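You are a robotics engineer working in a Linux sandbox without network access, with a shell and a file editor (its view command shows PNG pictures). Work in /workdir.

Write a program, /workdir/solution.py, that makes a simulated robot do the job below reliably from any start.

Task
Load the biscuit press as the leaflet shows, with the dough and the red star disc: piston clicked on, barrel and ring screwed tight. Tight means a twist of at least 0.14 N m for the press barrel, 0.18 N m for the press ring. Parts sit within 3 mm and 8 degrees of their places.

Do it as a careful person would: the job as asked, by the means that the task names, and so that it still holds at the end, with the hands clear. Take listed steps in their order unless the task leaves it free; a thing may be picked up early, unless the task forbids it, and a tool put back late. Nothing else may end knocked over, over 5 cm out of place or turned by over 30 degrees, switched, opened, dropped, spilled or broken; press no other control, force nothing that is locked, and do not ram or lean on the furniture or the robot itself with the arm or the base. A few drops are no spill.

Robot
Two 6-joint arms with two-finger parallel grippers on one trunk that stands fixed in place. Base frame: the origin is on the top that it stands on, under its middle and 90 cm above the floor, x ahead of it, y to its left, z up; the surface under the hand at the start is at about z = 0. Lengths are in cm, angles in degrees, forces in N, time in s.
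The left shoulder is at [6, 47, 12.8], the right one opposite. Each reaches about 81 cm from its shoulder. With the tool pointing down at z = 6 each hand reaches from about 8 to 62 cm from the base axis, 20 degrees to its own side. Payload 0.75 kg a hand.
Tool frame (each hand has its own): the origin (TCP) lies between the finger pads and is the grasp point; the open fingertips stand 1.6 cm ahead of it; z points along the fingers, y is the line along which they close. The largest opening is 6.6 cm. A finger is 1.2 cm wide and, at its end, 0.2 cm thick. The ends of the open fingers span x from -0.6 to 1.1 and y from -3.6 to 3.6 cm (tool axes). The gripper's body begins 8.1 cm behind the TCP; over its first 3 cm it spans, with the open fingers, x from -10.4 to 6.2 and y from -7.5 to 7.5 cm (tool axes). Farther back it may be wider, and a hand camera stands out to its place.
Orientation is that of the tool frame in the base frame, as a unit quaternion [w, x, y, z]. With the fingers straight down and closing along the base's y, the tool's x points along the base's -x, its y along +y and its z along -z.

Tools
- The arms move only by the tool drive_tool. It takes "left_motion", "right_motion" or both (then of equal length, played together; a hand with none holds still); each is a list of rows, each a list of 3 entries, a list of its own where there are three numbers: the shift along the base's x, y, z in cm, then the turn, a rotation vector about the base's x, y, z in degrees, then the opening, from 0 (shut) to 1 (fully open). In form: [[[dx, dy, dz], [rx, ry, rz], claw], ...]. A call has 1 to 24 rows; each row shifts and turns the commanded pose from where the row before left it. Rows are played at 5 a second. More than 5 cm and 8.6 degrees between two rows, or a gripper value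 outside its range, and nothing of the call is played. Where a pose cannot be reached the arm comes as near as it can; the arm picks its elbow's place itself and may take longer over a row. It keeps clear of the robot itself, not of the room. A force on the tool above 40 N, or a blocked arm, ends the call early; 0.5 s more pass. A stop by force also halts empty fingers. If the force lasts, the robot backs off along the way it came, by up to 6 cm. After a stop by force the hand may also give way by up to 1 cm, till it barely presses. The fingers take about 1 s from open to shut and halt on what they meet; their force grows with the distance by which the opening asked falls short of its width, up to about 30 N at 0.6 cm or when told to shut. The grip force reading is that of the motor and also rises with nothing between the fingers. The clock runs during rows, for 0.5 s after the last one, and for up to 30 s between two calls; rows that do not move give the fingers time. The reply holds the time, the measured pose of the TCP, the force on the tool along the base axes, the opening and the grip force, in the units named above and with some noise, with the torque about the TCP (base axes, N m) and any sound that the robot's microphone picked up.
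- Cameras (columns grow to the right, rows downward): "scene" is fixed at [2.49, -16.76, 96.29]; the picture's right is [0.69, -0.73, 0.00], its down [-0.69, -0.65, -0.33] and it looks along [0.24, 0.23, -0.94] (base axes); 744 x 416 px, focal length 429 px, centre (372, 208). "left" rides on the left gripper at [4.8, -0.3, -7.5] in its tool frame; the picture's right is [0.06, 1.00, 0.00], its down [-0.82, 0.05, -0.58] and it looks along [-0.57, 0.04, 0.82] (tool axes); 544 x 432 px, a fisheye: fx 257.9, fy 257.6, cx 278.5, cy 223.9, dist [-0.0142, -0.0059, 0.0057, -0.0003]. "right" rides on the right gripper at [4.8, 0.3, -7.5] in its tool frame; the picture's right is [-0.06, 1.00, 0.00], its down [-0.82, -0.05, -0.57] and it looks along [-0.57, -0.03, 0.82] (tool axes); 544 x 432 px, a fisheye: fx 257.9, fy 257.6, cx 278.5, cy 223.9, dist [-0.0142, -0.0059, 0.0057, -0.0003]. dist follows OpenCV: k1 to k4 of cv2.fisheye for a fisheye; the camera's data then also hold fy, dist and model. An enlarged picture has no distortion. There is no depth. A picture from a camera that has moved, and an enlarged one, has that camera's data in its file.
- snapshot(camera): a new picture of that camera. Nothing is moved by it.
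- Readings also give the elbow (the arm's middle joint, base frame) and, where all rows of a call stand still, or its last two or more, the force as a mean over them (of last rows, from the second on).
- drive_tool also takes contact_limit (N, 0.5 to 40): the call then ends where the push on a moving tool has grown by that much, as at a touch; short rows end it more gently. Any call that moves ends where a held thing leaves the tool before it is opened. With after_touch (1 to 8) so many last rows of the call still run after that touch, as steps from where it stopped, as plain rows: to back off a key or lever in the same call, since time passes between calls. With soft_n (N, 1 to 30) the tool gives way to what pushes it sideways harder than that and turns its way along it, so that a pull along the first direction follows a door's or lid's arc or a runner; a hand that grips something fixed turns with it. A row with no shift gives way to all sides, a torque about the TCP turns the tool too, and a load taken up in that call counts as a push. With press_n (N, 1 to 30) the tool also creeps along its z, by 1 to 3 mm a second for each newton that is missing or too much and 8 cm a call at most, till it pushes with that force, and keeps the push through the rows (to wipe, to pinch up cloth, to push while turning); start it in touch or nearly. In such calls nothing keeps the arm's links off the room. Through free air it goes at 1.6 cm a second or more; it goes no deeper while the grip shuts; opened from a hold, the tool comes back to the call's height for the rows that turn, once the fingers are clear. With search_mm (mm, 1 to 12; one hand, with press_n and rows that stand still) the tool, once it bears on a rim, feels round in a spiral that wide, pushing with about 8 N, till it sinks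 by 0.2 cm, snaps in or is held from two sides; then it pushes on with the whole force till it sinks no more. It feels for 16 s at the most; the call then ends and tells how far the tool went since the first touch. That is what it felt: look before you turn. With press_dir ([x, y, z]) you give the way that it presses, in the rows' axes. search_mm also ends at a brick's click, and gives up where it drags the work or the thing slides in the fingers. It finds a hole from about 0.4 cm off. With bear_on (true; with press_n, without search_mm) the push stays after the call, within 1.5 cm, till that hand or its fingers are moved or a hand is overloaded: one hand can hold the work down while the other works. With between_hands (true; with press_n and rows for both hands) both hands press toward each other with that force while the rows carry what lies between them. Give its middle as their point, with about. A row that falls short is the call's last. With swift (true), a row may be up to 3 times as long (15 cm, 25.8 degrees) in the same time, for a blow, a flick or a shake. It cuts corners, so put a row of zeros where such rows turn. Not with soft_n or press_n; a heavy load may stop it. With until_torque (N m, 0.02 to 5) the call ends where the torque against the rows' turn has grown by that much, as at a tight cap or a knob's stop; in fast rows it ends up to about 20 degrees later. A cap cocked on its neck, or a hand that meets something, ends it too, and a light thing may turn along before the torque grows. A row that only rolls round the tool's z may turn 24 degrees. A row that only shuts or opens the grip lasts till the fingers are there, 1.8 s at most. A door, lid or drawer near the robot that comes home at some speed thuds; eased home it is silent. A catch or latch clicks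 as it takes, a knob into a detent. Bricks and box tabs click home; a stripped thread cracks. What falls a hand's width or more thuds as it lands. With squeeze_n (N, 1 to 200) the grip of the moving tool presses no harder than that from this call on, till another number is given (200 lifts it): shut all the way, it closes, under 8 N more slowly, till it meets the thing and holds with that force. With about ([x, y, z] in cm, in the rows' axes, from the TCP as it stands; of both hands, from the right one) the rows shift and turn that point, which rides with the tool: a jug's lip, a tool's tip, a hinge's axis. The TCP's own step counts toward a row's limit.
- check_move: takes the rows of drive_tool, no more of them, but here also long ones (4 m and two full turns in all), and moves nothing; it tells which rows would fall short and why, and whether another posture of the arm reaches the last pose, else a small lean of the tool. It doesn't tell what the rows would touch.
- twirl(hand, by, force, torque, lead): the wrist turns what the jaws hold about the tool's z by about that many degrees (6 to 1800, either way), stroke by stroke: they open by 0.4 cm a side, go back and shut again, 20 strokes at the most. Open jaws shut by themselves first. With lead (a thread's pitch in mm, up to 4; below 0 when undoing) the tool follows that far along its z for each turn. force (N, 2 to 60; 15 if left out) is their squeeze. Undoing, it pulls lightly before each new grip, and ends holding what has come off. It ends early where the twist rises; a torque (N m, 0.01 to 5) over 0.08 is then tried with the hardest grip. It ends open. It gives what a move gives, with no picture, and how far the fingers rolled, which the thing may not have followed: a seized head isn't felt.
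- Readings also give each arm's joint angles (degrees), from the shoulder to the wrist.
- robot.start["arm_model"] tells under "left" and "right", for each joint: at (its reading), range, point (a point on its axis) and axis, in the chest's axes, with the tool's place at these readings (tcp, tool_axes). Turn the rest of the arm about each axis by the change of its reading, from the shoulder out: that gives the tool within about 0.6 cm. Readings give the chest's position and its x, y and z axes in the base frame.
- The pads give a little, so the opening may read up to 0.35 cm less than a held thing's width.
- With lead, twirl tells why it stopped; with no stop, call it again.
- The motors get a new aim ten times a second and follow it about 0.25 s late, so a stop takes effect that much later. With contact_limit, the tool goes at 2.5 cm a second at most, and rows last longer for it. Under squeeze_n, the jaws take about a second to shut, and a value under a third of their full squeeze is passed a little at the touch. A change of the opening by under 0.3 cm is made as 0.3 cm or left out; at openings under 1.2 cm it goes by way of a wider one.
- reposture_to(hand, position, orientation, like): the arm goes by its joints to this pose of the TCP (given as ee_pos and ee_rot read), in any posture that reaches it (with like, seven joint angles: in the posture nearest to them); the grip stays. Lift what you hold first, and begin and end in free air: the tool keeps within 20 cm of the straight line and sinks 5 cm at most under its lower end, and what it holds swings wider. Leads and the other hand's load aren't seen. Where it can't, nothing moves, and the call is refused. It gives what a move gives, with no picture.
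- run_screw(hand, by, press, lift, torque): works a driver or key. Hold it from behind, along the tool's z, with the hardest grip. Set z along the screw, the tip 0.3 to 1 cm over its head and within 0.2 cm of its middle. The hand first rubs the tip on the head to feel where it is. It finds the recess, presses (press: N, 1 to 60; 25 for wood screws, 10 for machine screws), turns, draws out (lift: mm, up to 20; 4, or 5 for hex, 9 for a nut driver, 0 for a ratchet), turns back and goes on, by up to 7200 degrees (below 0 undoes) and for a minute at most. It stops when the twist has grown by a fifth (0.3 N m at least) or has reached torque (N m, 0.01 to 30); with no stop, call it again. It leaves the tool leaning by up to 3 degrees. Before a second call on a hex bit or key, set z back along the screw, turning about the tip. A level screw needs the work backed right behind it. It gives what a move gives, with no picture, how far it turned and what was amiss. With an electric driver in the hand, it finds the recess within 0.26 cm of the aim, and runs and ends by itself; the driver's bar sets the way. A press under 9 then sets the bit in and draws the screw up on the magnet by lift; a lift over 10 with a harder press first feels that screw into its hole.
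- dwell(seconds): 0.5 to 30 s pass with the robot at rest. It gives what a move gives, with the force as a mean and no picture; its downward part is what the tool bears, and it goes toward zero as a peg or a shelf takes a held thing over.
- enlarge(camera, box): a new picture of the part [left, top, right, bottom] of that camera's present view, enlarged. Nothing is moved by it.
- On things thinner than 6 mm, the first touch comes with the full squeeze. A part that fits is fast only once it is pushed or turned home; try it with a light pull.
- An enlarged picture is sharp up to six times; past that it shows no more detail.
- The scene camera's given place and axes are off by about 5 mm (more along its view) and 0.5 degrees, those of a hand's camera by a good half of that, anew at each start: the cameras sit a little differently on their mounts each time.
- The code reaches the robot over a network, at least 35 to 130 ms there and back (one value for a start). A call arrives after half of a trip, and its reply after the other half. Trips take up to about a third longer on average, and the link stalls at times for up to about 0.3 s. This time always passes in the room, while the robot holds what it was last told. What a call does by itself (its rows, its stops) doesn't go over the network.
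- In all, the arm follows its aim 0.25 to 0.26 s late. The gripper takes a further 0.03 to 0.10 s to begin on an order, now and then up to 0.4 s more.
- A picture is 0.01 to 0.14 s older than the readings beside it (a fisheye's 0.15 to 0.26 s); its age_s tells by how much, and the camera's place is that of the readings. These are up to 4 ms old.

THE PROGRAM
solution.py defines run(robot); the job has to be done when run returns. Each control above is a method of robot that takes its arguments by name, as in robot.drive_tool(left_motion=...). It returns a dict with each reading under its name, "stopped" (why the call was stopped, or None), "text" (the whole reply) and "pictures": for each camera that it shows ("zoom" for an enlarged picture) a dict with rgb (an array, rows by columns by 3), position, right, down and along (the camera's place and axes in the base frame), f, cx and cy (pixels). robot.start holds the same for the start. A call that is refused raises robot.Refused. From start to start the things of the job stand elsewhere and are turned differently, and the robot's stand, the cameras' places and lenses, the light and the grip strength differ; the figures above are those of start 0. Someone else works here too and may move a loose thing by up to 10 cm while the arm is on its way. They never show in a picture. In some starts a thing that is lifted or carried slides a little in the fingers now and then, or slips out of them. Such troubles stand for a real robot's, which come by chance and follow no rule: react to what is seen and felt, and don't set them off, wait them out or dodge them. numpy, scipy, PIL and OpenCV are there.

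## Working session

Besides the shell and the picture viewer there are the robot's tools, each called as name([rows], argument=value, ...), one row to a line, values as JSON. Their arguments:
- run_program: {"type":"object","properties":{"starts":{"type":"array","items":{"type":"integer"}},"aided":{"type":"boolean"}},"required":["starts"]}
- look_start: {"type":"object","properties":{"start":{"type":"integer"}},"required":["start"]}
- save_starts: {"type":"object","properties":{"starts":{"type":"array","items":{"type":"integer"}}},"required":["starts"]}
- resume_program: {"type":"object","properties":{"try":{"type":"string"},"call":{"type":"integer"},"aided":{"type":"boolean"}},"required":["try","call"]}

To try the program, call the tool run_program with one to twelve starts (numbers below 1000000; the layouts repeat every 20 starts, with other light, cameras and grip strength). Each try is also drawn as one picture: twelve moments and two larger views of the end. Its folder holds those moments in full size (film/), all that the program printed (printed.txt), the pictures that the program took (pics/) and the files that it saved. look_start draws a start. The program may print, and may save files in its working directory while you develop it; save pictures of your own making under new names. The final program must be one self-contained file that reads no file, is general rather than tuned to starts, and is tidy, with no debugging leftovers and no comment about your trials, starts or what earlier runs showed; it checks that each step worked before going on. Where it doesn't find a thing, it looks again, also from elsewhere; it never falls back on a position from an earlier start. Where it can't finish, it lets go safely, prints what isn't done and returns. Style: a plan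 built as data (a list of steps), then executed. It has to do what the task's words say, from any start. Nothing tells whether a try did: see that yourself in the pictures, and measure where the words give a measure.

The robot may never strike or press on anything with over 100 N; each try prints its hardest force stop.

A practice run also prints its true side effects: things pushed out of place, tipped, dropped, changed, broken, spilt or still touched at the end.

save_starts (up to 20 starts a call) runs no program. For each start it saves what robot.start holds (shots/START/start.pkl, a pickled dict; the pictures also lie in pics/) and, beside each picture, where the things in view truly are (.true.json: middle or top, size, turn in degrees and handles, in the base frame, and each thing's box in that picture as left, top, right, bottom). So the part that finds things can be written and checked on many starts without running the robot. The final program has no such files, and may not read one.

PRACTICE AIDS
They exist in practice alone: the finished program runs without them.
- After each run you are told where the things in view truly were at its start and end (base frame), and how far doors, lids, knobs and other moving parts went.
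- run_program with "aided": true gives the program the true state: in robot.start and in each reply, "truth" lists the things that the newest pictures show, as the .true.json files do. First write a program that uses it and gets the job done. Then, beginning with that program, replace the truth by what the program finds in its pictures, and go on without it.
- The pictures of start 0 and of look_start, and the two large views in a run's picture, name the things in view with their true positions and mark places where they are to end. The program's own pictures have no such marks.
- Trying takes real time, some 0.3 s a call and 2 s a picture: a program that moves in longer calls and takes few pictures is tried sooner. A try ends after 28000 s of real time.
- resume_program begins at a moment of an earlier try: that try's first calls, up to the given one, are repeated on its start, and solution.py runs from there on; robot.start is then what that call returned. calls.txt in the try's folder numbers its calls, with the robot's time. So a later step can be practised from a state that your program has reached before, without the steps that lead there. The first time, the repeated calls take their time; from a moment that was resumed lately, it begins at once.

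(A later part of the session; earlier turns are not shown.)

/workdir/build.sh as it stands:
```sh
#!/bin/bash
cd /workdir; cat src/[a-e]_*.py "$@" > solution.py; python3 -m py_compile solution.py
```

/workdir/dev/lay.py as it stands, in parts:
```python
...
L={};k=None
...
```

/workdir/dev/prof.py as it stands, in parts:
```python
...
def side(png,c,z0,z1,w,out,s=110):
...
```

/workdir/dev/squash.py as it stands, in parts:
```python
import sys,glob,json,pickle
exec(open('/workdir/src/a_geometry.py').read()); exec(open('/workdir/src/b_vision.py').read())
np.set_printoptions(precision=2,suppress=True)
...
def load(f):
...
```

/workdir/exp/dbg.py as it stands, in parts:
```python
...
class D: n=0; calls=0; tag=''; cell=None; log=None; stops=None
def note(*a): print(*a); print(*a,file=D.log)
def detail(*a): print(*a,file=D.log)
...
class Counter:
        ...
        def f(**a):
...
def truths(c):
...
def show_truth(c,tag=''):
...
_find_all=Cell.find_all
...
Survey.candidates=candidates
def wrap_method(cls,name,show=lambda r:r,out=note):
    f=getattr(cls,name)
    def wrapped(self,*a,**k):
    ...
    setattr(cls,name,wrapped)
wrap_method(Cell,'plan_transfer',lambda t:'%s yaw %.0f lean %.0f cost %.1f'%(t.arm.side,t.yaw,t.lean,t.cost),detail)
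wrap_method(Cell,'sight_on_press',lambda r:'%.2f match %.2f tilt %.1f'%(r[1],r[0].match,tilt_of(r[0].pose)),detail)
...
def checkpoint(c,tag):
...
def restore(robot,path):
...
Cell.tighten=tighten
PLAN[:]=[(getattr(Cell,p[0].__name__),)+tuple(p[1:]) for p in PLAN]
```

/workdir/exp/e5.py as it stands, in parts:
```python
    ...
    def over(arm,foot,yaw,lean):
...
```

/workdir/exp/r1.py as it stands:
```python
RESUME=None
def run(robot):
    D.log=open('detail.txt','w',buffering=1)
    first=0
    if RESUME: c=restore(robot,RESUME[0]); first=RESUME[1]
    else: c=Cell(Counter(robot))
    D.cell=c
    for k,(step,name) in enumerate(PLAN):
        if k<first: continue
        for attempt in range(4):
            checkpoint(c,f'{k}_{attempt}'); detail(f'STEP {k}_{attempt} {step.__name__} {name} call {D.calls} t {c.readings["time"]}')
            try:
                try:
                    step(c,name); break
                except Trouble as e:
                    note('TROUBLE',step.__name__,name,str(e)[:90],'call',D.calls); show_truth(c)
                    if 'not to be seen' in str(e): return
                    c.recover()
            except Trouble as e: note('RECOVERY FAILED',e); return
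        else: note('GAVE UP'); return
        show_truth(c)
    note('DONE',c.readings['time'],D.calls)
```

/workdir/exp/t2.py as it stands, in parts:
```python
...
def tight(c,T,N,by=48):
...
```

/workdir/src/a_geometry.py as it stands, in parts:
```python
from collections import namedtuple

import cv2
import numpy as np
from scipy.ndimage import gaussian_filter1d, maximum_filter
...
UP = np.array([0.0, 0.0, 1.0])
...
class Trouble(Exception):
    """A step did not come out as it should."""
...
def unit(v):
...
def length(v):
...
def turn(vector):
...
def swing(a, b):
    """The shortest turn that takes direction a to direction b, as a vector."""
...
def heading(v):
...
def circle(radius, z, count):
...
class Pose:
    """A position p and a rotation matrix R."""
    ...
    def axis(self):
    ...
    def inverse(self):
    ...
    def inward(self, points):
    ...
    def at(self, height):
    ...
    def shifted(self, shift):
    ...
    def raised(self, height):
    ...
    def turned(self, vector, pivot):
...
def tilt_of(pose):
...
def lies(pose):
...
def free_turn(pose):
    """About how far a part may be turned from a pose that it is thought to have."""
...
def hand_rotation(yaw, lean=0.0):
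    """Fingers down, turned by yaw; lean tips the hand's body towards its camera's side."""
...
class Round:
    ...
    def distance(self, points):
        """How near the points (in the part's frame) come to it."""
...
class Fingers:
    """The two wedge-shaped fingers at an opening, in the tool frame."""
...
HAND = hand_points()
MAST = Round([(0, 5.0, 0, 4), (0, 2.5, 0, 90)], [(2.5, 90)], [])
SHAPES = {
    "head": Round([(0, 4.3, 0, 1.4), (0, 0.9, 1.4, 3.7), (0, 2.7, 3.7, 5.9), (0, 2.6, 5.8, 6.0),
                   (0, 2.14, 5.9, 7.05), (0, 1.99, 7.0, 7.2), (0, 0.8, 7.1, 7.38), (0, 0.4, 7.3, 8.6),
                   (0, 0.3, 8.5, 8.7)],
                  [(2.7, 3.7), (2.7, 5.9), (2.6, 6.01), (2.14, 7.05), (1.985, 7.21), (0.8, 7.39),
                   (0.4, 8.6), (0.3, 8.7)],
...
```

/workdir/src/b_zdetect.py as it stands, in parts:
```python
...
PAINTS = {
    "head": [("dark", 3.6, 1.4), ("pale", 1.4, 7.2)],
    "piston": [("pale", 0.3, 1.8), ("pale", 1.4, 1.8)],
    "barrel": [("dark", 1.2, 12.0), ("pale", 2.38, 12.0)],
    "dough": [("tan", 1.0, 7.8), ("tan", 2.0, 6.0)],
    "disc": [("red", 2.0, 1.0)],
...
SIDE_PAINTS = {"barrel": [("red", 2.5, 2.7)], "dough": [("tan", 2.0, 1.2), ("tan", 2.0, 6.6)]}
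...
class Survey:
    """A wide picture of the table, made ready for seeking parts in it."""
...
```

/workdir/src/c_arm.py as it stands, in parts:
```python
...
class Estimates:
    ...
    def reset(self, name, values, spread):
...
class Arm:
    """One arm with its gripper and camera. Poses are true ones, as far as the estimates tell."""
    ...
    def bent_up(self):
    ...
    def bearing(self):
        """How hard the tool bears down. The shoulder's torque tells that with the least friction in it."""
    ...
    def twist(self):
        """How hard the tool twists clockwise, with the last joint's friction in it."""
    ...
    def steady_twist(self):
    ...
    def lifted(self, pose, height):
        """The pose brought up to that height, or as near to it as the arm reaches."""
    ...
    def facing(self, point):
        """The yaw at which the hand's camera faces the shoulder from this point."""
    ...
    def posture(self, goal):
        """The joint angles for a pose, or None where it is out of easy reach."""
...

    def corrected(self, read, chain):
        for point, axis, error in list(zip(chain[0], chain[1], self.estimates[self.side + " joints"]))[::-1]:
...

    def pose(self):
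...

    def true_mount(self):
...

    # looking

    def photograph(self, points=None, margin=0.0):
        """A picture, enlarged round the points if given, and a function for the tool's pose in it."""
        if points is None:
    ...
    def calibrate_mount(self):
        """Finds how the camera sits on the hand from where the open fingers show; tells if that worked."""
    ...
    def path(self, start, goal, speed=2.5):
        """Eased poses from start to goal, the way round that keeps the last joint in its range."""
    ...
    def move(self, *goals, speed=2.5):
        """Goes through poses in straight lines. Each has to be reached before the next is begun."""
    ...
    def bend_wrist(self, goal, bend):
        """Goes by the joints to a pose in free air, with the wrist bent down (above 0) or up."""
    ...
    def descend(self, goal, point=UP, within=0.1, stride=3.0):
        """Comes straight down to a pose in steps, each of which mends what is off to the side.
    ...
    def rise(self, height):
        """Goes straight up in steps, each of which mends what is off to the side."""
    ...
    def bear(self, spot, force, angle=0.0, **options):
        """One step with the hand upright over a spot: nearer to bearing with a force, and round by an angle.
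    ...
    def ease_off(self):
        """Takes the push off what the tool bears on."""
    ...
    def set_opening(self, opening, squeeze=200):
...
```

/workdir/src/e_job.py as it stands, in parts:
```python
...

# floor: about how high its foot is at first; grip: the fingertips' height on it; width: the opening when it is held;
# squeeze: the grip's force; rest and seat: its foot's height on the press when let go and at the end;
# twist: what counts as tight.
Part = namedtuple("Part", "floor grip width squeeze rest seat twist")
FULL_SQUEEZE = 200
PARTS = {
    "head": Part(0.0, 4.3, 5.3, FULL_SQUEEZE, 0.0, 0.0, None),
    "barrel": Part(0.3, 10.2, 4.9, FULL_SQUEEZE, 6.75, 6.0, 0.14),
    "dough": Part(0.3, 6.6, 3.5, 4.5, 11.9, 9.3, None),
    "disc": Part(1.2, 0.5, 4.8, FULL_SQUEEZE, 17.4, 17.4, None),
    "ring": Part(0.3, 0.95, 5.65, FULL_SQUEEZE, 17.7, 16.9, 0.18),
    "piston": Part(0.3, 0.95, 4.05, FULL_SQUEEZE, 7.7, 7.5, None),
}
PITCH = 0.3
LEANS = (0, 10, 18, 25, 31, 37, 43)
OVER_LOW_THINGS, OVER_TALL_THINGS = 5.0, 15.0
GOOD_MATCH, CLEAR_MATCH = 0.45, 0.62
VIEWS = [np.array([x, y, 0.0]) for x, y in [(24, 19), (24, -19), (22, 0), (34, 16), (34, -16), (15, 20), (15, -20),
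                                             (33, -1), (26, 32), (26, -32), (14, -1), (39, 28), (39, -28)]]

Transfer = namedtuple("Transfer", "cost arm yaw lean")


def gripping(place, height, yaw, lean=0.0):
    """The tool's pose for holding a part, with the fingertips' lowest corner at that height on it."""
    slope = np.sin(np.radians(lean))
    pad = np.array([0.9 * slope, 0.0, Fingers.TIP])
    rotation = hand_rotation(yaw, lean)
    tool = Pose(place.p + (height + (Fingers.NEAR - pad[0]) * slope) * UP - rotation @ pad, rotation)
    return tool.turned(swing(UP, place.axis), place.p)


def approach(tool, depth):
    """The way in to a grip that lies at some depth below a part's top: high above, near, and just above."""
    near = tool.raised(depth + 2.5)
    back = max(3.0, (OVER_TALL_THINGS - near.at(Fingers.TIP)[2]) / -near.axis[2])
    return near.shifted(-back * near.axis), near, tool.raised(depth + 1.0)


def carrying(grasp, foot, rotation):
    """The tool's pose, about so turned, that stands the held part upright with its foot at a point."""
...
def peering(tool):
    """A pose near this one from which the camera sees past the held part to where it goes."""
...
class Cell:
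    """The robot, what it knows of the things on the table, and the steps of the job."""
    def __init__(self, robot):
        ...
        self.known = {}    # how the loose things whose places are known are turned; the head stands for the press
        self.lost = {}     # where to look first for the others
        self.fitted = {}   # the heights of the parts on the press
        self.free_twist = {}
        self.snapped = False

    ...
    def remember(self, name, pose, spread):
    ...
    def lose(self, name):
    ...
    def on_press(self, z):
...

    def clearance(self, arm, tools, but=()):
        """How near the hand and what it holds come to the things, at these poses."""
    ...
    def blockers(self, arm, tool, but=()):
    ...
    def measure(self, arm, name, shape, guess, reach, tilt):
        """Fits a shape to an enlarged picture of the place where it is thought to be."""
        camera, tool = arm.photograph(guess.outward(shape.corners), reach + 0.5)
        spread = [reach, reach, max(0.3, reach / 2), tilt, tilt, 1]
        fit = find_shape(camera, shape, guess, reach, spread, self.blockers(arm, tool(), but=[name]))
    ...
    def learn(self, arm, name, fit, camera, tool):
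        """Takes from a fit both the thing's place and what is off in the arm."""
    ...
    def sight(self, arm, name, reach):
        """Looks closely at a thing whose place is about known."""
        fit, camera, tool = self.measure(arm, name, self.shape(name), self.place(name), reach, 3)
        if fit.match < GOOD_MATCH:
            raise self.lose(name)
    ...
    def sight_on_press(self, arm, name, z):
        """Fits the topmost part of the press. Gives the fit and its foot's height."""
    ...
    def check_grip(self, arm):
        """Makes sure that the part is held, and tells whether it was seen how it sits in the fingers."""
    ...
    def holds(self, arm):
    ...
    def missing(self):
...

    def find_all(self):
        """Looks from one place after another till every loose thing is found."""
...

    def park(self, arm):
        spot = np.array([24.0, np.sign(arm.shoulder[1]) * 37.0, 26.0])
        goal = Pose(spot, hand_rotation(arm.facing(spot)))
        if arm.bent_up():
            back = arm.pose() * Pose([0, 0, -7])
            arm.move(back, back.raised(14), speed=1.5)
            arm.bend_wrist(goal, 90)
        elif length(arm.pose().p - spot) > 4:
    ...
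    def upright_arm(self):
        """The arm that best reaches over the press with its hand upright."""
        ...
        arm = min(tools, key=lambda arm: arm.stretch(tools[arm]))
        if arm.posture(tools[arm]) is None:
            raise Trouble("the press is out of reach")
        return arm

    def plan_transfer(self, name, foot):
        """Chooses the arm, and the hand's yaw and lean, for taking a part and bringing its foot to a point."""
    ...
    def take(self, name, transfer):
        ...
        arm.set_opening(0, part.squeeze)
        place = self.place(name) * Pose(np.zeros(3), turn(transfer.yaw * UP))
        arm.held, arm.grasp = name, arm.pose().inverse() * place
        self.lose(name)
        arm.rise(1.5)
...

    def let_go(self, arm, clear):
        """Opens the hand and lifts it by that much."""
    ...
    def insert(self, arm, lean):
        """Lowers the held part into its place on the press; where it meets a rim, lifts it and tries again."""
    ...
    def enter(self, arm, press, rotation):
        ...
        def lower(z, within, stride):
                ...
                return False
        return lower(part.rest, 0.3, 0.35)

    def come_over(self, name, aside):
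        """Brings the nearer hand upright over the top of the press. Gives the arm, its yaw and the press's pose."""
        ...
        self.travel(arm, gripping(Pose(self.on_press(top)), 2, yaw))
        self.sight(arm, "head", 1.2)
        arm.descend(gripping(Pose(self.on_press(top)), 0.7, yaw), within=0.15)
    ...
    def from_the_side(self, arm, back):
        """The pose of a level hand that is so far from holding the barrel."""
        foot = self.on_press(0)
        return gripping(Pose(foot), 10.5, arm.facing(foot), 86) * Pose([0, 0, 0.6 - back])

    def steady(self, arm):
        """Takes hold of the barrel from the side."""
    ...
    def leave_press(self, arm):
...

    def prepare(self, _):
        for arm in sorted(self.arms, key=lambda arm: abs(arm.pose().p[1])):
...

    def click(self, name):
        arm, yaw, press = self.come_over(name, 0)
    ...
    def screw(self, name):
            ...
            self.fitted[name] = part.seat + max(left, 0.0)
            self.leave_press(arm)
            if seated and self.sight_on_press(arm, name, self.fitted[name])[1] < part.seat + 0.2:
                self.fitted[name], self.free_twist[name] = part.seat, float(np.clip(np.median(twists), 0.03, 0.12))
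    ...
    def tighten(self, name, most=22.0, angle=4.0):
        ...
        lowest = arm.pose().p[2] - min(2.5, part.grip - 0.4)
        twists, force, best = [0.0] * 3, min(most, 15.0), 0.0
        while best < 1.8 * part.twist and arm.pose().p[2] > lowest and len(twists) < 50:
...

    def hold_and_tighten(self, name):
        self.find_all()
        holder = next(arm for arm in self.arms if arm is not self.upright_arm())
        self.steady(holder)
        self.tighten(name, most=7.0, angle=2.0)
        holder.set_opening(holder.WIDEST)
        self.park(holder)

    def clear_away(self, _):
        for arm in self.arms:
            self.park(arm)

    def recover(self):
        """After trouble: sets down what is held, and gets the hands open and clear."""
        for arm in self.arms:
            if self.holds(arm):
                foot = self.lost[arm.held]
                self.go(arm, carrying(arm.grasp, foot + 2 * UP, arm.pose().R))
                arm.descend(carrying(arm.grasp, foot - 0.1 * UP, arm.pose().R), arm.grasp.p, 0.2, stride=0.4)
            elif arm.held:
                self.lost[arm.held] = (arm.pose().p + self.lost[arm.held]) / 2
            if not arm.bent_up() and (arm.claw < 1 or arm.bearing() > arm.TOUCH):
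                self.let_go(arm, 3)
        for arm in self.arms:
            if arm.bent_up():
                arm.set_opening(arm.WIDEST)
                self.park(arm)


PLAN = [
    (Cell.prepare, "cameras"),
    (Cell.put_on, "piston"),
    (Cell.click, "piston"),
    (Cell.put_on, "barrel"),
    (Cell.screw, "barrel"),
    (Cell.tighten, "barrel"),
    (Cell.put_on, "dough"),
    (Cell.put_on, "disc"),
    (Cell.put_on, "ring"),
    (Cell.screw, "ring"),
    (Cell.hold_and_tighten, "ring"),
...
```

```bash
cd /workdir && python3 - <<'E'
import sys; sys.path.insert(0,'dev')
from lay import *
for k,T in L.items():
    xs=[v[0][0] for n,v in T.items() if n in('press barrel','press ring','press piston','dough roll','star disc','biscuit press head')]
    c,s,y=T['biscuit press leaflet']; a=np.radians(y); R=np.array([[np.cos(a),-np.sin(a)],[np.sin(a),np.cos(a)]])
    cs=np.array([c[:2]+R@(np.array([i,j])*s[:2]/2) for i in(1,-1) for j in(1,-1)]); f=cs[np.argsort(cs[:,0])[:2]]
    print(k,'maxx',max(xs),'leaflet front',f.round(0).tolist(),'margin %.1f'%(f[:,0].min()-max(xs)),'head',T['biscuit press head'][0][:2],'barrel',T['press barrel'][0][:2],'dough',T['dough roll'][0][:2],[n for n in T if not any(w in n for w in('press','disc','dough','chop'))])
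E
python3 - <<'E'
import pickle
d=pickle.load(open('/workdir/runs/023_start40/ck_6_1.pkl','rb'))
print(d[0],d[3].keys(),d[3]['lost']); print(d[2]['arm_model']['left']['range'])
E
```

```text
0 maxx 36.1 leaflet front [[49.0, 32.0], [50.0, -10.0]] margin 12.7 head [22.4 -5.9] barrel [36.1 19.9] dough [ 32.5 -17.3] []
1 maxx 28.1 leaflet front [[40.0, -12.0], [41.0, 30.0]] margin 11.6 head [13.9 -2.2] barrel [28.1 21.6] dough [ 22.3 -18.2] []
2 maxx 27.3 leaflet front [[37.0, 25.0], [44.0, -17.0]] margin 9.8 head [18. -5.] barrel [27.3 17.2] dough [ 24.3 -25.7] []
3 maxx 30.8 leaflet front [[50.0, 32.0], [51.0, -10.0]] margin 19.5 head [18.4  0.6] barrel [30.8 24.8] dough [ 29.5 -13.9] []
4 maxx 25.6 leaflet front [[34.0, -9.0], [37.0, 32.0]] margin 8.8 head [22.7 -3.4] barrel [25.6 19.2] dough [ 23.9 -17.6] []
5 maxx 31.8 leaflet front [[47.0, -9.0], [48.0, 33.0]] margin 15.5 head [18.   0.9] barrel [31.8 26.2] dough [ 27.9 -14.6] []
6 maxx 31.4 leaflet front [[44.0, -12.0], [44.0, 30.0]] margin 12.3 head [19.7 -4.3] barrel [31. 14.] dough [ 31.4 -27.6] []
7 maxx 32.5 leaflet front [[40.0, 35.0], [44.0, -7.0]] margin 8.0 head [23.2  2.7] barrel [32.5 25.7] dough [ 27.9 -13. ] []
8 maxx 38.8 leaflet front [[53.0, -15.0], [60.0, 26.0]] margin 14.3 head [24.2 -9.9] barrel [38.8 14.8] dough [ 36.  -23.2] []
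9 maxx 31.0 leaflet front [[40.0, -4.0], [44.0, 38.0]] margin 8.9 head [27.3  1.3] barrel [31. 24.] dough [ 29.7 -15.2] []
10 maxx 35.0 leaflet front [[49.0, -8.0], [50.0, 34.0]] margin 13.8 head [19.  -1.2] barrel [35.  23.3] dough [ 30.8 -18.6] []
11 maxx 21.0 leaflet front [[30.0, 27.0], [39.0, -14.0]] margin 8.8 head [15.6 -3. ] barrel [21. 19.] dough [ 18.4 -17.1] []
12 maxx 27.0 leaflet front [[42.0, -16.0], [46.0, 25.0]] margin 15.4 head [21.1 -8.2] barrel [26. 14.] dough [ 27.  -23.4] []
13 maxx 29.7 leaflet front [[43.0, -10.0], [48.0, 32.0]] margin 12.9 head [20.1 -0.6] barrel [29.7 21. ] dough [ 25.9 -19.1] []
14 maxx 27.5 leaflet front [[37.0, -12.0], [42.0, 30.0]] margin 9.2 head [18.5  0.5] barrel [27.5 22.8] dough [ 23.3 -18.3] []
15 maxx 38.2 leaflet front [[47.0, 21.0], [53.0, -21.0]] margin 8.5 head [30.5 -8.6] barrel [38.2 14.1] dough [ 36.  -23.2] []
16 maxx 34.8 leaflet front [[53.0, 22.0], [53.0, -20.0]] margin 17.8 head [28.  -6.8] barrel [34.8 14.7] dough [ 31.6 -23.4] []
17 maxx 36.0 leaflet front [[52.0, -13.0], [55.0, 29.0]] margin 16.4 head [22.7  0.1] barrel [36.  19.3] dough [ 35.5 -20.1] []
18 maxx 34.1 leaflet front [[52.0, 22.0], [53.0, -20.0]] margin 18.1 head [25.6 -4.8] barrel [34.1 18.2] dough [ 28.2 -24. ] []
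19 maxx 33.5 leaflet front [[43.0, 36.0], [53.0, -5.0]] margin 9.5 head [24.6  8.3] barrel [33.5 30.1] dough [31.2 -8.3] []
382 dict_keys(['readings', 'known', 'lost', 'fitted', 'free_twist', 'snapped']) {'piston': array([ 2.25805041e+01, -5.96257400e+00, -2.82786371e-03]), 'barrel': array([ 2.23393763e+01, -6.02025551e+00, -3.46462736e-03]), 'dough': array([ 32.50248675, -16.98431451,  11.4787722 ])}
[[-175.0, 175.0], [-104.0, 70.0], [0.0, 0.0], [2.0, 178.0], [-175.0, 175.0], [-105.0, 126.0], [-175.0, 175.0]]
```

```bash
cd /workdir && python3 - <<'E'
import re
s=open('src/e_job.py').read()
def between(a,b,new):
    global s
    i=s.index(a); j=s.index(b,i) if b else len(s)
    s=s[:i]+new+s[j:]

between('# floor: about how','def carrying','''# floor: about how high its foot is at first; grip: the fingertips' height on it; width: the opening when it is held;
# squeeze: the grip's force; fall: how far it sinks when let go; rest and seat: its foot's height on the press after
# that and at the end; twist: what counts as tight.
Part = namedtuple("Part", "floor grip width squeeze fall rest seat twist")
FULL_SQUEEZE = 200
PARTS = {
    "head": Part(0.0, 4.3, 5.3, FULL_SQUEEZE, 0.0, 0.0, 0.0, None),
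    "barrel": Part(0.3, 10.2, 4.9, FULL_SQUEEZE, 0.0, 6.75, 6.0, 0.14),
    "dough": Part(0.3, 6.6, 3.5, 4.5, 2.6, 9.3, 9.3, None),
    "disc": Part(1.2, 0.5, 4.8, FULL_SQUEEZE, 0.0, 17.4, 17.4, None),
    "ring": Part(0.3, 0.95, 5.65, FULL_SQUEEZE, 0.0, 17.7, 16.9, 0.18),
    "piston": Part(0.3, 0.95, 4.05, FULL_SQUEEZE, 0.0, 7.7, 7.5, None),
}
PITCH = 0.3
LOADED_HEIGHT = 18.7
LEANS, RAISING_LEANS = (0, 10, 18, 25, 31, 37, 43), (56, 63, 70)
OVER_LOW_THINGS, OVER_TALL_THINGS = 5.0, 15.0
GOOD_MATCH, CLEAR_MATCH = 0.45, 0.62
BARRED = 100.0  # the cost of what cannot be done
ATTEMPTS = 6
VIEWS = [np.array([x, y, 0.0]) for x, y in [(24, 19), (24, -19), (22, 0), (34, 16), (34, -16), (15, 20), (15, -20),
                                             (33, -1), (26, 32), (26, -32), (17, -1), (39, 28), (39, -28)]]

Grip = namedtuple("Grip", "cost arm place yaw lean")


def gripping(place, height, yaw, lean=0.0):
    """The tool's pose for holding a part, with the fingertips' lowest corner at that height on it.

    Fingers that come from the side reach a little past its middle.
    """
    slope = np.sin(np.radians(lean))
    pad = np.array([0.9 * slope, 0.0, Fingers.TIP - max(0.0, lean - 45) / 70])
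    rotation = hand_rotation(yaw, lean)
    tool = Pose(place.p + (height + (Fingers.NEAR - pad[0]) * slope) * UP - rotation @ pad, rotation)
    return tool.turned(swing(UP, place.axis), place.p)


def fingertips(tool):
    return tool.outward(np.array([[Fingers.NEAR, side * Arm.WIDEST / 2, Fingers.TIP] for side in (1, -1)]))


''')

s=s.replace('''        self.lost = {}     # where to look first for the others
''','''        self.lost = {}     # where to look first for the others
        self.spots = {}    # where each thing stood when it was first seen
''')
s=s.replace('''        self.free_twist = {}
''','''        self.snags = []    # where the fingertips were when they met something
        self.free_twist = {}
''')

between('    def clearance(','    # looking','''    def gaps(self, arm, tools, but=()):
        """How near the hand and what it holds come to each thing, at these poses."""
        body = HAND if arm.held is None else np.vstack([HAND, arm.grasp.outward(self.shape(arm.held).corners)])
        points = np.vstack([tool.outward(body) for tool in tools])
        things = self.things(but) + [(MAST, Pose(np.zeros(3)))]
        return np.array([shape.distance(place.inward(points)) for shape, place in things])

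''')
s=s.replace("spread = [reach, reach, max(0.3, reach / 2), tilt, tilt, 1]","spread = [reach, reach, max(0.3, reach / 2), tilt, tilt, tilt]")
s=s.replace('''        fit, camera, tool = self.measure(arm, name, self.shape(name), self.place(name), reach, 3)
''','''        place = self.place(name)
        fit, camera, tool = self.measure(arm, name, self.shape(name), place, reach, free_turn(place))
''')

between('    def find_all(','    def park(','''    def find_all(self, but=None):
        """Looks from one place after another till every loose thing is found. One of them may stay missing."""
        views = [self.lost[name] * [1, 1, 0] for name in self.missing() if name in self.lost]
        views += sorted(VIEWS, key=lambda view: length(view - views[0])) if views else VIEWS
        for view in views:
            if self.missing():
                self.survey(view)
        for name in self.missing():
            if name != but:
                raise Trouble(f"the {name} is not to be seen")

    def survey(self, view):
        """Seeks the missing things round a point; what seems to be there is checked from another side."""
        arm = min(self.arms, key=lambda arm: length(view - arm.shoulder))
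        poses = [Pose(view, hand_rotation(arm.facing(view), lean)) * Pose([-1.8, 0, -27]) for lean in LEANS]
        pairs = [[pose * Pose([0, aside, 0]) for aside in (3, -3)] for pose in poses if arm.stretch(pose) < 56]
        pair = next((pair for pair in pairs if self.gaps(arm, pair).min() > 2 and arm.reaches(*pair)), None)
        if pair is None:
            return
        self.travel(arm, pair[0])
        camera, tool = arm.photograph()
        survey = Survey(camera, self.blockers(arm, tool()))
        guesses = [(name, camera.pose.inverse() * guess, z)
                   for name in self.missing() for guess, z in self.candidates(survey, name)]
        if guesses:
            arm.move(pair[1])
        for name, seen, z in guesses:
            if name in self.missing():
                self.confirm(arm, name, tool() * arm.true_mount() * seen, z)

    def candidates(self, survey, name):
        """Where a thing seems to be in a wide picture. A tall one that was lost may have fallen over."""
        shape, floor = self.shape(name), PARTS[name].floor
        paints = PAINTS[name][:1] if name == "head" and self.fitted else PAINTS[name]
        found = survey.candidates(shape, paints, [Pose(point + floor * UP) for point in survey.in_view])
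        if name in self.lost and name in SIDE_PAINTS:
            lying = [Pose(point + (shape.radius + 0.5) * UP - shape.height / 2 * axis, turn(swing(UP, axis)))
                     for point in survey.in_view for axis in circle(1, 0, 48)]
            found += survey.candidates(shape, SIDE_PAINTS[name], lying)
        return found

    def confirm(self, arm, name, guess, z):
        shape = self.shape(name)
        fit, camera, tool = self.measure(arm, name, shape, guess, 0.8, free_turn(guess))
        moved = length(fit.pose.at(shape.middle) - guess.at(shape.middle))
        if fit.match > 0.55 and fit.seen > 0.7 and moved < 1.5 and abs(fit.pose.p[2] - z) < 2.5:
            self.known[name] = np.eye(3)
            self.estimates.reset(name, np.r_[fit.pose.p[:2], z], [3.0, 3.0, 0.02 + z / 2])
            self.learn(arm, name, fit, camera, tool)
            self.spots.setdefault(name, self.estimates[name])

    # getting about

    def travel(self, arm, goal):
        """Goes to a pose by a way that clears the things, once the other arm has made room."""
        for other in self.arms:
            if other is not arm and not other.bent_up():
                self.park(other)
        self.go(arm, goal)

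    def go(self, arm, goal):
        """Takes the lowest way that clears the things; it swerves outward where the mast is near."""
        start, ways = arm.pose(), []
        least = min(start.p[2], goal.p[2])
        if length((goal.p - start.p)[:2]) > 6 or length(swing(start.axis, goal.axis)) > 45:
            least = max(least, length(arm.grasp.p) + OVER_LOW_THINGS if arm.held else OVER_TALL_THINGS + Fingers.TIP)
        enough = np.minimum(2.5, self.gaps(arm, [goal]) - 0.3)
        for swerve, height in product((0, 4, 8), least + 1.5 * np.arange(14)):
            way = [arm.lifted(pose.shifted(outward * unit(pose.p * [1, 1, 0])), height)
                   for pose, outward in ((start, 0), (start, swerve), (goal, swerve), (goal, 0))]
            poses = [pose for leg in zip(way, way[1:]) for pose in arm.path(*leg)]
            shortfall = np.maximum(enough - self.gaps(arm, poses), 0).sum()
            shortfall += max(0.0, max(arm.stretch(pose) for pose in poses) - arm.REACH - 0.5)
            ways.append((shortfall + (height + 2 * swerve) / 100, way))
            if shortfall == 0:
                break
        arm.move(*min(ways, key=lambda way: way[0])[1], goal)

''')

between('        if arm.bent_up():\n            back = arm.pose()','            arm.bend_wrist(goal, 90)','''        if arm.bent_up():
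            back = self.from_the_side(arm, 9)
            arm.move(back.raised(arm.pose().p[2] - back.p[2]), back.raised(14), speed=1.5)
''')
s=s.replace('''        if arm.posture(tools[arm]) is None:
            raise Trouble("the press is out of reach")''','''        if not arm.reaches(tools[arm]):
            raise Trouble("the press is out of reach")''')

between('    def plan_transfer(','    def let_go(','''    def hover(self, top, aside=0):
        """Brings the nearer hand upright over the press, above a height. Gives the arm and its yaw."""
        arm = self.upright_arm()
        yaw = arm.facing(self.on_press(0)) + aside
        self.travel(arm, gripping(Pose(self.on_press(top)), 2, yaw))
        return arm, yaw

    # choosing

    def approach(self, name, place, yaw, lean):
        """The way in to a grip: high above, near, just above, and the grip itself."""
        tool = gripping(place, PARTS[name].grip, yaw, lean)
        depth = place.outward(self.shape(name).corners)[:, 2].max() - fingertips(tool)[:, 2].min()
        near = tool.raised(depth + 2.5)
        back = max(3.0, (OVER_TALL_THINGS - near.at(Fingers.TIP)[2]) / -near.axis[2])
        return near.shifted(-back * near.axis), near, tool.raised(depth + 1.0), tool

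    def hindrance(self, arm, tools, but=()):
        """What speaks against these poses: a stretched arm, things close by, a hand far beyond the parts."""
        x, _, z = np.vstack([tool.outward(HAND) for tool in tools]).T
        beyond = (x - 0.3 * z).max() - max(spot[0] for spot in self.spots.values())
        strain = max(arm.stretch(tool) for tool in tools) - 55.5
        gap = self.gaps(arm, tools, but).min()
        return max(0.0, strain) + max(0.0, beyond - 7) + 3 * max(0.0, 2.2 - gap) + BARRED * (gap < 0.2)

    def best_grip(self, name, grips):
        """Chooses among grips, each with the cost that it has later on."""
        options = []
        for cost, arm, place, yaw, lean in grips:
            tools = self.approach(name, place, yaw, lean)
            cost += self.hindrance(arm, tools, [name, "head"] if place.p[2] > 5 else [name]) + arm.stretch(tools[3]) / 4
            cost += sum(3 * max(0.0, 2.5 - length(tip - snag)) for tip in fingertips(tools[3]) for snag in self.snags)
            options.append((Grip(cost, arm, place, yaw, lean), tools))
        for grip, tools in sorted(options, key=lambda option: option[0].cost):
            if grip.cost < BARRED and grip.arm.reaches(tools[0], tools[3]):
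                return grip
        raise Trouble(f"no way to take the {name} and bring it to its place")

    def plan_transfer(self, name, foot):
        """Chooses the grip for bringing a standing part's foot to a point."""
        place, grips = self.place(name), []
        for arm, lean in product(self.arms, LEANS):
            there = peering(gripping(Pose(foot), PARTS[name].grip, arm.facing(foot), lean))
            cost = lean / 10 + max(0.0, arm.stretch(there) - 55.5)
            if arm.reaches(there):
                grips += [Grip(cost + abs(aside) / 100, arm, place, arm.facing(place.p) + aside, lean)
                          for aside in range(-150, 151, 15)]
        return self.best_grip(name, grips)

    def plan_raising(self, name):
        """Chooses the grip for standing up a part that lies. The dough may stand on either end."""
        places, grips = [self.place(name)], []
        if name == "dough":
            places.append(Pose(places[0].at(SHAPES[name].height), turn(swing(UP, -places[0].axis))))
        for arm, lean in product(self.arms, RAISING_LEANS):
            cost = self.stance(arm, name, gripping(Pose(np.zeros(3)), PARTS[name].grip, 0, lean).inverse())[0]
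            grips += [Grip(cost + abs(roll) / 20, arm, place, heading(place.axis) + roll, lean)
                      for place in places for roll in (0, -20, 20)]
        return self.best_grip(name, grips)

    def stance(self, arm, name, grasp):
        """The cost and the yaw of the best way to stand a part, so held, on its spot."""
        foot, options = self.spots[name], []
        for aside in range(-135, 136, 15):
            yaw = arm.facing(foot) + aside
            tools = [carrying(grasp, foot + z * UP, hand_rotation(yaw)) for z in (0, 7)]
            cost = abs(aside) / 100 + self.hindrance(arm, tools, [name]) + BARRED * (not arm.reaches(*tools))
            options.append((cost, yaw))
        return min(options)

    def awkwardness(self, foot):
        """How far the loaded press would be out of easy reach there, or too near the mast for a turning hand."""
        stretch = min(arm.stretch(gripping(Pose(foot), LOADED_HEIGHT + 2, 0)) for arm in self.arms)
        return max(0.0, stretch - 56.5) + max(0.0, 15.3 - length(foot[:2]))

    # handling

    def take(self, name, grip):
        arm = grip.arm

        def way():
            return self.approach(name, self.place(name), grip.yaw, grip.lean)

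        self.travel(arm, way()[0])
        self.sight(arm, name, 1.5)
        arm.move(way()[1], speed=1.5)
        arm.descend(way()[2], within=0.15)
        self.sight(arm, name, 0.7)
        if arm.descend(way()[3], stride=0.4) > 0.45:
            self.snags += list(fingertips(arm.pose()))
            raise Trouble(f"the fingers met something at the {name}")
        arm.ease_off()
        arm.set_opening(0, PARTS[name].squeeze)
        place = self.place(name) * Pose(np.zeros(3), turn(grip.yaw * UP))
        arm.held, arm.grasp = name, arm.pose().inverse() * place
        self.lose(name)
        for _ in range(9):
            arm.rise(1.5)
            self.check_grip(arm)
            if not lies(place) or (arm.pose() * arm.grasp).p[2] > OVER_LOW_THINGS:
                break

    def set_down(self, arm):
        """Stands the held part on its spot."""
        name, foot = arm.held, self.spots[arm.held]
        rotation = hand_rotation(self.stance(arm, name, arm.grasp)[1])
        if lies(arm.pose() * arm.grasp):
            self.travel(arm, Pose(foot + (length(arm.grasp.p) + OVER_LOW_THINGS) * UP, rotation))
        self.travel(arm, carrying(arm.grasp, foot + 2 * UP, rotation))
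        self.check_grip(arm)
        arm.descend(carrying(arm.grasp, foot - 0.3 * UP, rotation), arm.grasp.p, 0.2, stride=0.4)
        self.remember(name, Pose(foot), 0.7)
        self.let_go(arm, self.shape(name).height - PARTS[name].grip + 1.0)
        self.sight(arm, name, 1.0)

    def stand_up(self, name):
        grip = self.plan_raising(name)
        self.remember(name, grip.place, 0.5)
        self.take(name, grip)
        self.set_down(grip.arm)

''')
s=s.replace("return lower(part.rest, 0.3, 0.35)","return lower(part.rest + part.fall, 0.3, 0.35)")
between('    def come_over(','        self.sight(arm, "head", 1.2)','''    def sits(self, arm, name):
        """Tells whether a part is in its place on the press. One that lies askew there is remembered."""
        fit, z = self.sight_on_press(arm, name, PARTS[name].rest)
        if fit.match > GOOD_MATCH and z < PARTS[name].rest + 0.3 and tilt_of(fit.pose) < 5:
            self.fitted[name] = PARTS[name].rest
        elif fit.match > GOOD_MATCH:
            self.remember(name, fit.pose, 0.3)
        return name in self.fitted

    def come_over(self, name, aside):
        """Brings a hand close over the top of the press. Gives the arm, its yaw and the press's pose."""
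        self.find_all()
        top = self.shape("head").height
        arm, yaw = self.hover(top, aside)
''')
s=s.replace("return gripping(Pose(foot), 10.5, arm.facing(foot), 86) * Pose([0, 0, 0.6 - back])","return gripping(Pose(foot), 10.5, arm.facing(foot), 86) * Pose([0, 0, -back])")

between('    def prepare(','    def click(','''    def calibrate(self, _):
        for arm in sorted(self.arms, key=lambda arm: abs(arm.pose().p[1])):
            self.park(arm)
            for shift in circle(5, 0, 4):
                if arm.calibrate_mount():
                    break
                arm.move(arm.pose().shifted(shift))
            else:
                raise Trouble(f"the {arm.side} fingers do not show clearly")

    def stand(self, name):
        """Sees that the head stands where a hand can work over it; if not, sets it a little way off."""
        self.find_all()
        first = self.spots[name]
        spots = first + np.vstack([circle(radius, 0, 16) for radius in (0, 1.4, 2.8)])
        spot = min(spots, key=lambda spot: self.awkwardness(spot) + length(spot - first) / 10)
        if self.awkwardness(self.on_press(0)) > self.awkwardness(spot) + 0.7:
            grip = self.plan_transfer(name, spot)
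            self.take(name, grip)
            self.set_down(grip.arm, spot)

    def put_on(self, name):
        part, height = PARTS[name], SHAPES[name].height
        self.find_all(but=name)
        if name not in self.known and self.sits(self.hover(max(part.rest + height, self.shape("head").height))[0], name):
            return
        self.find_all()
        if lies(self.place(name)):
            self.stand_up(name)
        grip = self.plan_transfer(name, self.on_press(self.shape("head").height))
        self.take(name, grip)
        self.insert(grip.arm, grip.lean)
        self.lost[name] = self.on_press(0)
        self.let_go(grip.arm, height - part.grip + 1.0)
        if not self.sits(grip.arm, name):
            raise Trouble(f"the {name} does not sit right")

''')
between('        twists, force, best = [0.0] * 3','        self.leave_press(arm)\n        if best','''        force, best = min(most, 15.0), 0.0
        for _ in range(50):
            height = arm.pose().p[2]
            arm.bear(spot, force, angle if arm.bearing() > force - 7 else 0)
            force = min(most, force + (1.0 if arm.pose().p[2] > height - 0.12 else -1.5))
            if arm.twist() - self.free_twist[name] > part.twist:
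                best = max(best, arm.steady_twist() - self.free_twist[name])
            if best > 1.8 * part.twist or arm.pose().p[2] < lowest:
                break
''')
between('    def hold_and_tighten(',None,'''    def hold_and_tighten(self, name):
        self.find_all()
        self.steady(next(arm for arm in self.arms if arm is not self.upright_arm()))
        self.tighten(name, most=7.0, angle=2.0)

    def clear_away(self, _):
        for arm in sorted(self.arms, key=Arm.bent_up):
            arm.set_opening(arm.WIDEST)
            self.park(arm)

    def recover(self):
        """After trouble: sets down what is held, and gets the hands open and clear."""
        for arm in sorted(self.arms, key=Arm.bent_up):
            if self.holds(arm):
                self.set_down(arm, self.spots[arm.held])
            elif arm.bent_up():
                self.clear_away("hands")
            elif arm.claw < 1 or arm.bearing() > arm.TOUCH:
                if arm.held:
                    self.lost[arm.held] = arm.pose().p
                self.let_go(arm, 3)


PLAN = [
    (Cell.calibrate, "cameras"),
    (Cell.stand, "head"),
    (Cell.put_on, "piston"),
    (Cell.click, "piston"),
    (Cell.stand, "head"),
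    (Cell.put_on, "barrel"),
    (Cell.screw, "barrel"),
    (Cell.tighten, "barrel"),
    (Cell.put_on, "dough"),
    (Cell.put_on, "disc"),
    (Cell.put_on, "ring"),
    (Cell.screw, "ring"),
    (Cell.hold_and_tighten, "ring"),
    (Cell.clear_away, "hands"),
]


def title(step, name):
    return f"{step.__name__.replace('_', ' ')} the {name}"


def carry_out(cell, step, name):
    """Tries a step till it has worked, and tells whether it has."""
    for attempt in range(ATTEMPTS):
        try:
            if attempt:
                cell.recover()
            step(cell, name)
            return True
        except Trouble as trouble:
            print(f"{title(step, name)}: {trouble}")
    return False


def run(robot):
    cell = Cell(robot)
    for number, (step, name) in enumerate(PLAN):
        if not carry_out(cell, step, name):
            with suppress(Trouble):
                cell.recover()
                cell.clear_away("hands")
            print("Not done:", ", ".join(title(*rest) for rest in PLAN[number:]))
            return
    print("The press is loaded.")
''')
s=s.replace('''    def set_down(self, arm):
        """Stands the held part on its spot."""
        name, foot = arm.held, self.spots[arm.held]
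        rotation = hand_rotation(self.stance(arm, name, arm.grasp)[1])
''','''    def set_down(self, arm, foot):
        """Stands the held part on a spot."""
        name = arm.held
        rotation = hand_rotation(self.stance(arm, name, arm.grasp, foot)[1])
''')
s=s.replace("self.set_down(grip.arm)\n","self.set_down(grip.arm, self.spots[name])\n")
s=s.replace('''    def stance(self, arm, name, grasp):
        """The cost and the yaw of the best way to stand a part, so held, on its spot."""
        foot, options = self.spots[name], []
''','''    def stance(self, arm, name, grasp, foot):
        """The cost and the yaw of the best way to stand a part, so held, on a spot."""
        options = []
''')
s=s.replace('''            cost = self.stance(arm, name, gripping(Pose(np.zeros(3)), PARTS[name].grip, 0, lean).inverse())[0]
''','''            grasp = gripping(Pose(np.zeros(3)), PARTS[name].grip, 0, lean).inverse()
            cost = self.stance(arm, name, grasp, self.spots[name])[0]
''')
open('src/e_job.py','w').write(s)

a=open('src/a_geometry.py').read()
a=a.replace("from collections import namedtuple\n","from collections import namedtuple\nfrom contextlib import suppress\nfrom itertools import product\n")
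open('src/a_geometry.py','w').write(a)
c=open('src/c_arm.py').read()
c=c.replace('''    def corrected(self, read, chain):''','''    def reaches(self, *goals):
        return all(self.posture(goal) is not None for goal in goals)

    def corrected(self, read, chain):''')
open('src/c_arm.py','w').write(c)

d=open('exp/dbg.py').read()
i=d.index('def find_all(self):'); j=d.index('def wrap_method')
d=d[:i]+'''def find_all(self,but=None):
    miss=self.missing()
    if not miss: return
    try: _find_all(self,but)
    finally:
        if 'truth' in self.robot.start:
            T=truths(self); line=''
            for n in miss:
                if n in T: line+=f" {n}:"+(' err %.1f'%length((self.place(n).at(SHAPES[n].height/2)-T[n]['centre'])[:2]) if n in self.known else ' NOT FOUND')+(f" at {T[n]['centre']} tilt {T[n]['tilt']}" if len(miss)<6 else '')
            (note if len(miss)<6 or self.missing() else detail)('   find'+line)
        elif len(miss)<6: note('   find',*[(n,self.place(n).p.round(1).tolist(),round(tilt_of(self.place(n)))) if n in self.known else (n,None) for n in miss])
Cell.find_all=find_all
_cand=Survey.candidates
def candidates(self,shape,paints,poses):
    t=time.process_time(); r=_cand(self,shape,paints,poses); detail('   candidates',paints[0],len(poses),'%.1fs'%(time.process_time()-t),[(p.p.round(1).tolist(),p.axis.round(2).tolist()) for p,z in r]); return r
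Survey.candidates=candidates
'''+d[j:]
d=d.replace("wrap_method(Cell,'plan_transfer',","wrap_method(Cell,'stance',lambda r:'cost %.1f yaw %.0f'%r,detail)\nwrap_method(Cell,'set_down',lambda r:'ok')\nwrap_method(Cell,'best_grip',")
d=d.replace("PLAN[:]=[(getattr","wrap_method(Arm,'steady_twist',lambda z:'%.3f'%z,detail)\nPLAN[:]=[(getattr")
d=d.replace("""R=[re.search(r'N (\\S+) T (\\S+)',l) for l in L if 'tighten.bear' in l]
        if R: note('   tighten',name,'free %.2f n %d'%(self.free_twist[name],len(R)),'N',R[-1][1],'T',*[r[2] for r in R[-5:]])""","""R=[re.search(r'N (\\S+) T (\\S+)',l) for l in L if 'tighten.bear' in l]
        if R: note('   tighten',name,'free %.2f n %d'%(self.free_twist[name],len(R)),'N',R[-1][1],'T',*[l.split()[-1] for l in L if 'steady_twist' in l][-4:])""")
open('exp/dbg.py','w').write(d)
open('exp/r1.py','w').write('''RESUME=None
def run(robot):
    D.log=open('detail.txt','w',buffering=1)
    first=0
    if RESUME: c=restore(robot,RESUME[0]); first=RESUME[1]
    else: c=Cell(Counter(robot))
    D.cell=c
    if RESUME and len(RESUME)>2: RESUME[2](c)
    for k,(step,name) in enumerate(PLAN):
        if k<first: continue
        for attempt in range(ATTEMPTS):
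            try:
                if attempt: c.recover()
                checkpoint(c,f'{k}_{attempt}'); detail(f'STEP {k}_{attempt} {step.__name__} {name} call {D.calls} t {c.readings["time"]}')
                step(c,name); break
            except Trouble as e:
                note('TROUBLE',step.__name__,name,str(e)[:90],'call',D.calls); detail(''.join(traceback.format_tb(e.__traceback__)[1:]).replace('\\n    ',' | ')); show_truth(c)
                if 'not to be seen' in str(e) and attempt>1: return
        else: note('GAVE UP'); return
        show_truth(c)
    note('DONE',c.readings['time'],D.calls)
''')
E
./build.sh exp/dbg.py exp/r1.py; cat dev/plan_test.py; ls shots | head -30; awk 'length>120' src/*.py
```

```text
import sys,pickle,time,numpy as np
sys.path.insert(0,'/workdir'); import solution as S
S.D.log=open('/dev/null','w')
for n in map(int,sys.argv[1:]):
    class Rb: start=pickle.load(open(f'/workdir/shots/{n}/start.pkl','rb'))
    c=S.Cell(Rb); txt=open('/workdir/layouts.txt').read().split('--- ')[n+1]
    import re
    for k,t in S.TN.items():
        v=[eval(x) for x in re.findall(r'\[.*?\]',[l for l in txt.split('\n') if l.strip().startswith(t+' [')][0])]
        c.places[k]=S.Pose([*v[0][:2],v[2][0]])
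    print('---',n,c.places['head'].p); t0=time.time()
    for k in('piston','barrel','dough','disc','ring'):
        try: c.plan_transfer(k,c.on_press(c.shape('head').height))
        except S.Trouble as e: print(e)
        c.places.pop(k); c.fitted[k]=S.PARTS[k].seat
    a=c.upright_arm(21.5); print('   upright',a and a.side,'%.1fs'%(time.time()-t0))
0
1
10
11
12
13
14
15
16
17
18
19
2
3
4
5
6
7
8
9
        if name not in self.known and self.sits(self.hover(max(part.rest + height, self.shape("head").height))[0], name):
```

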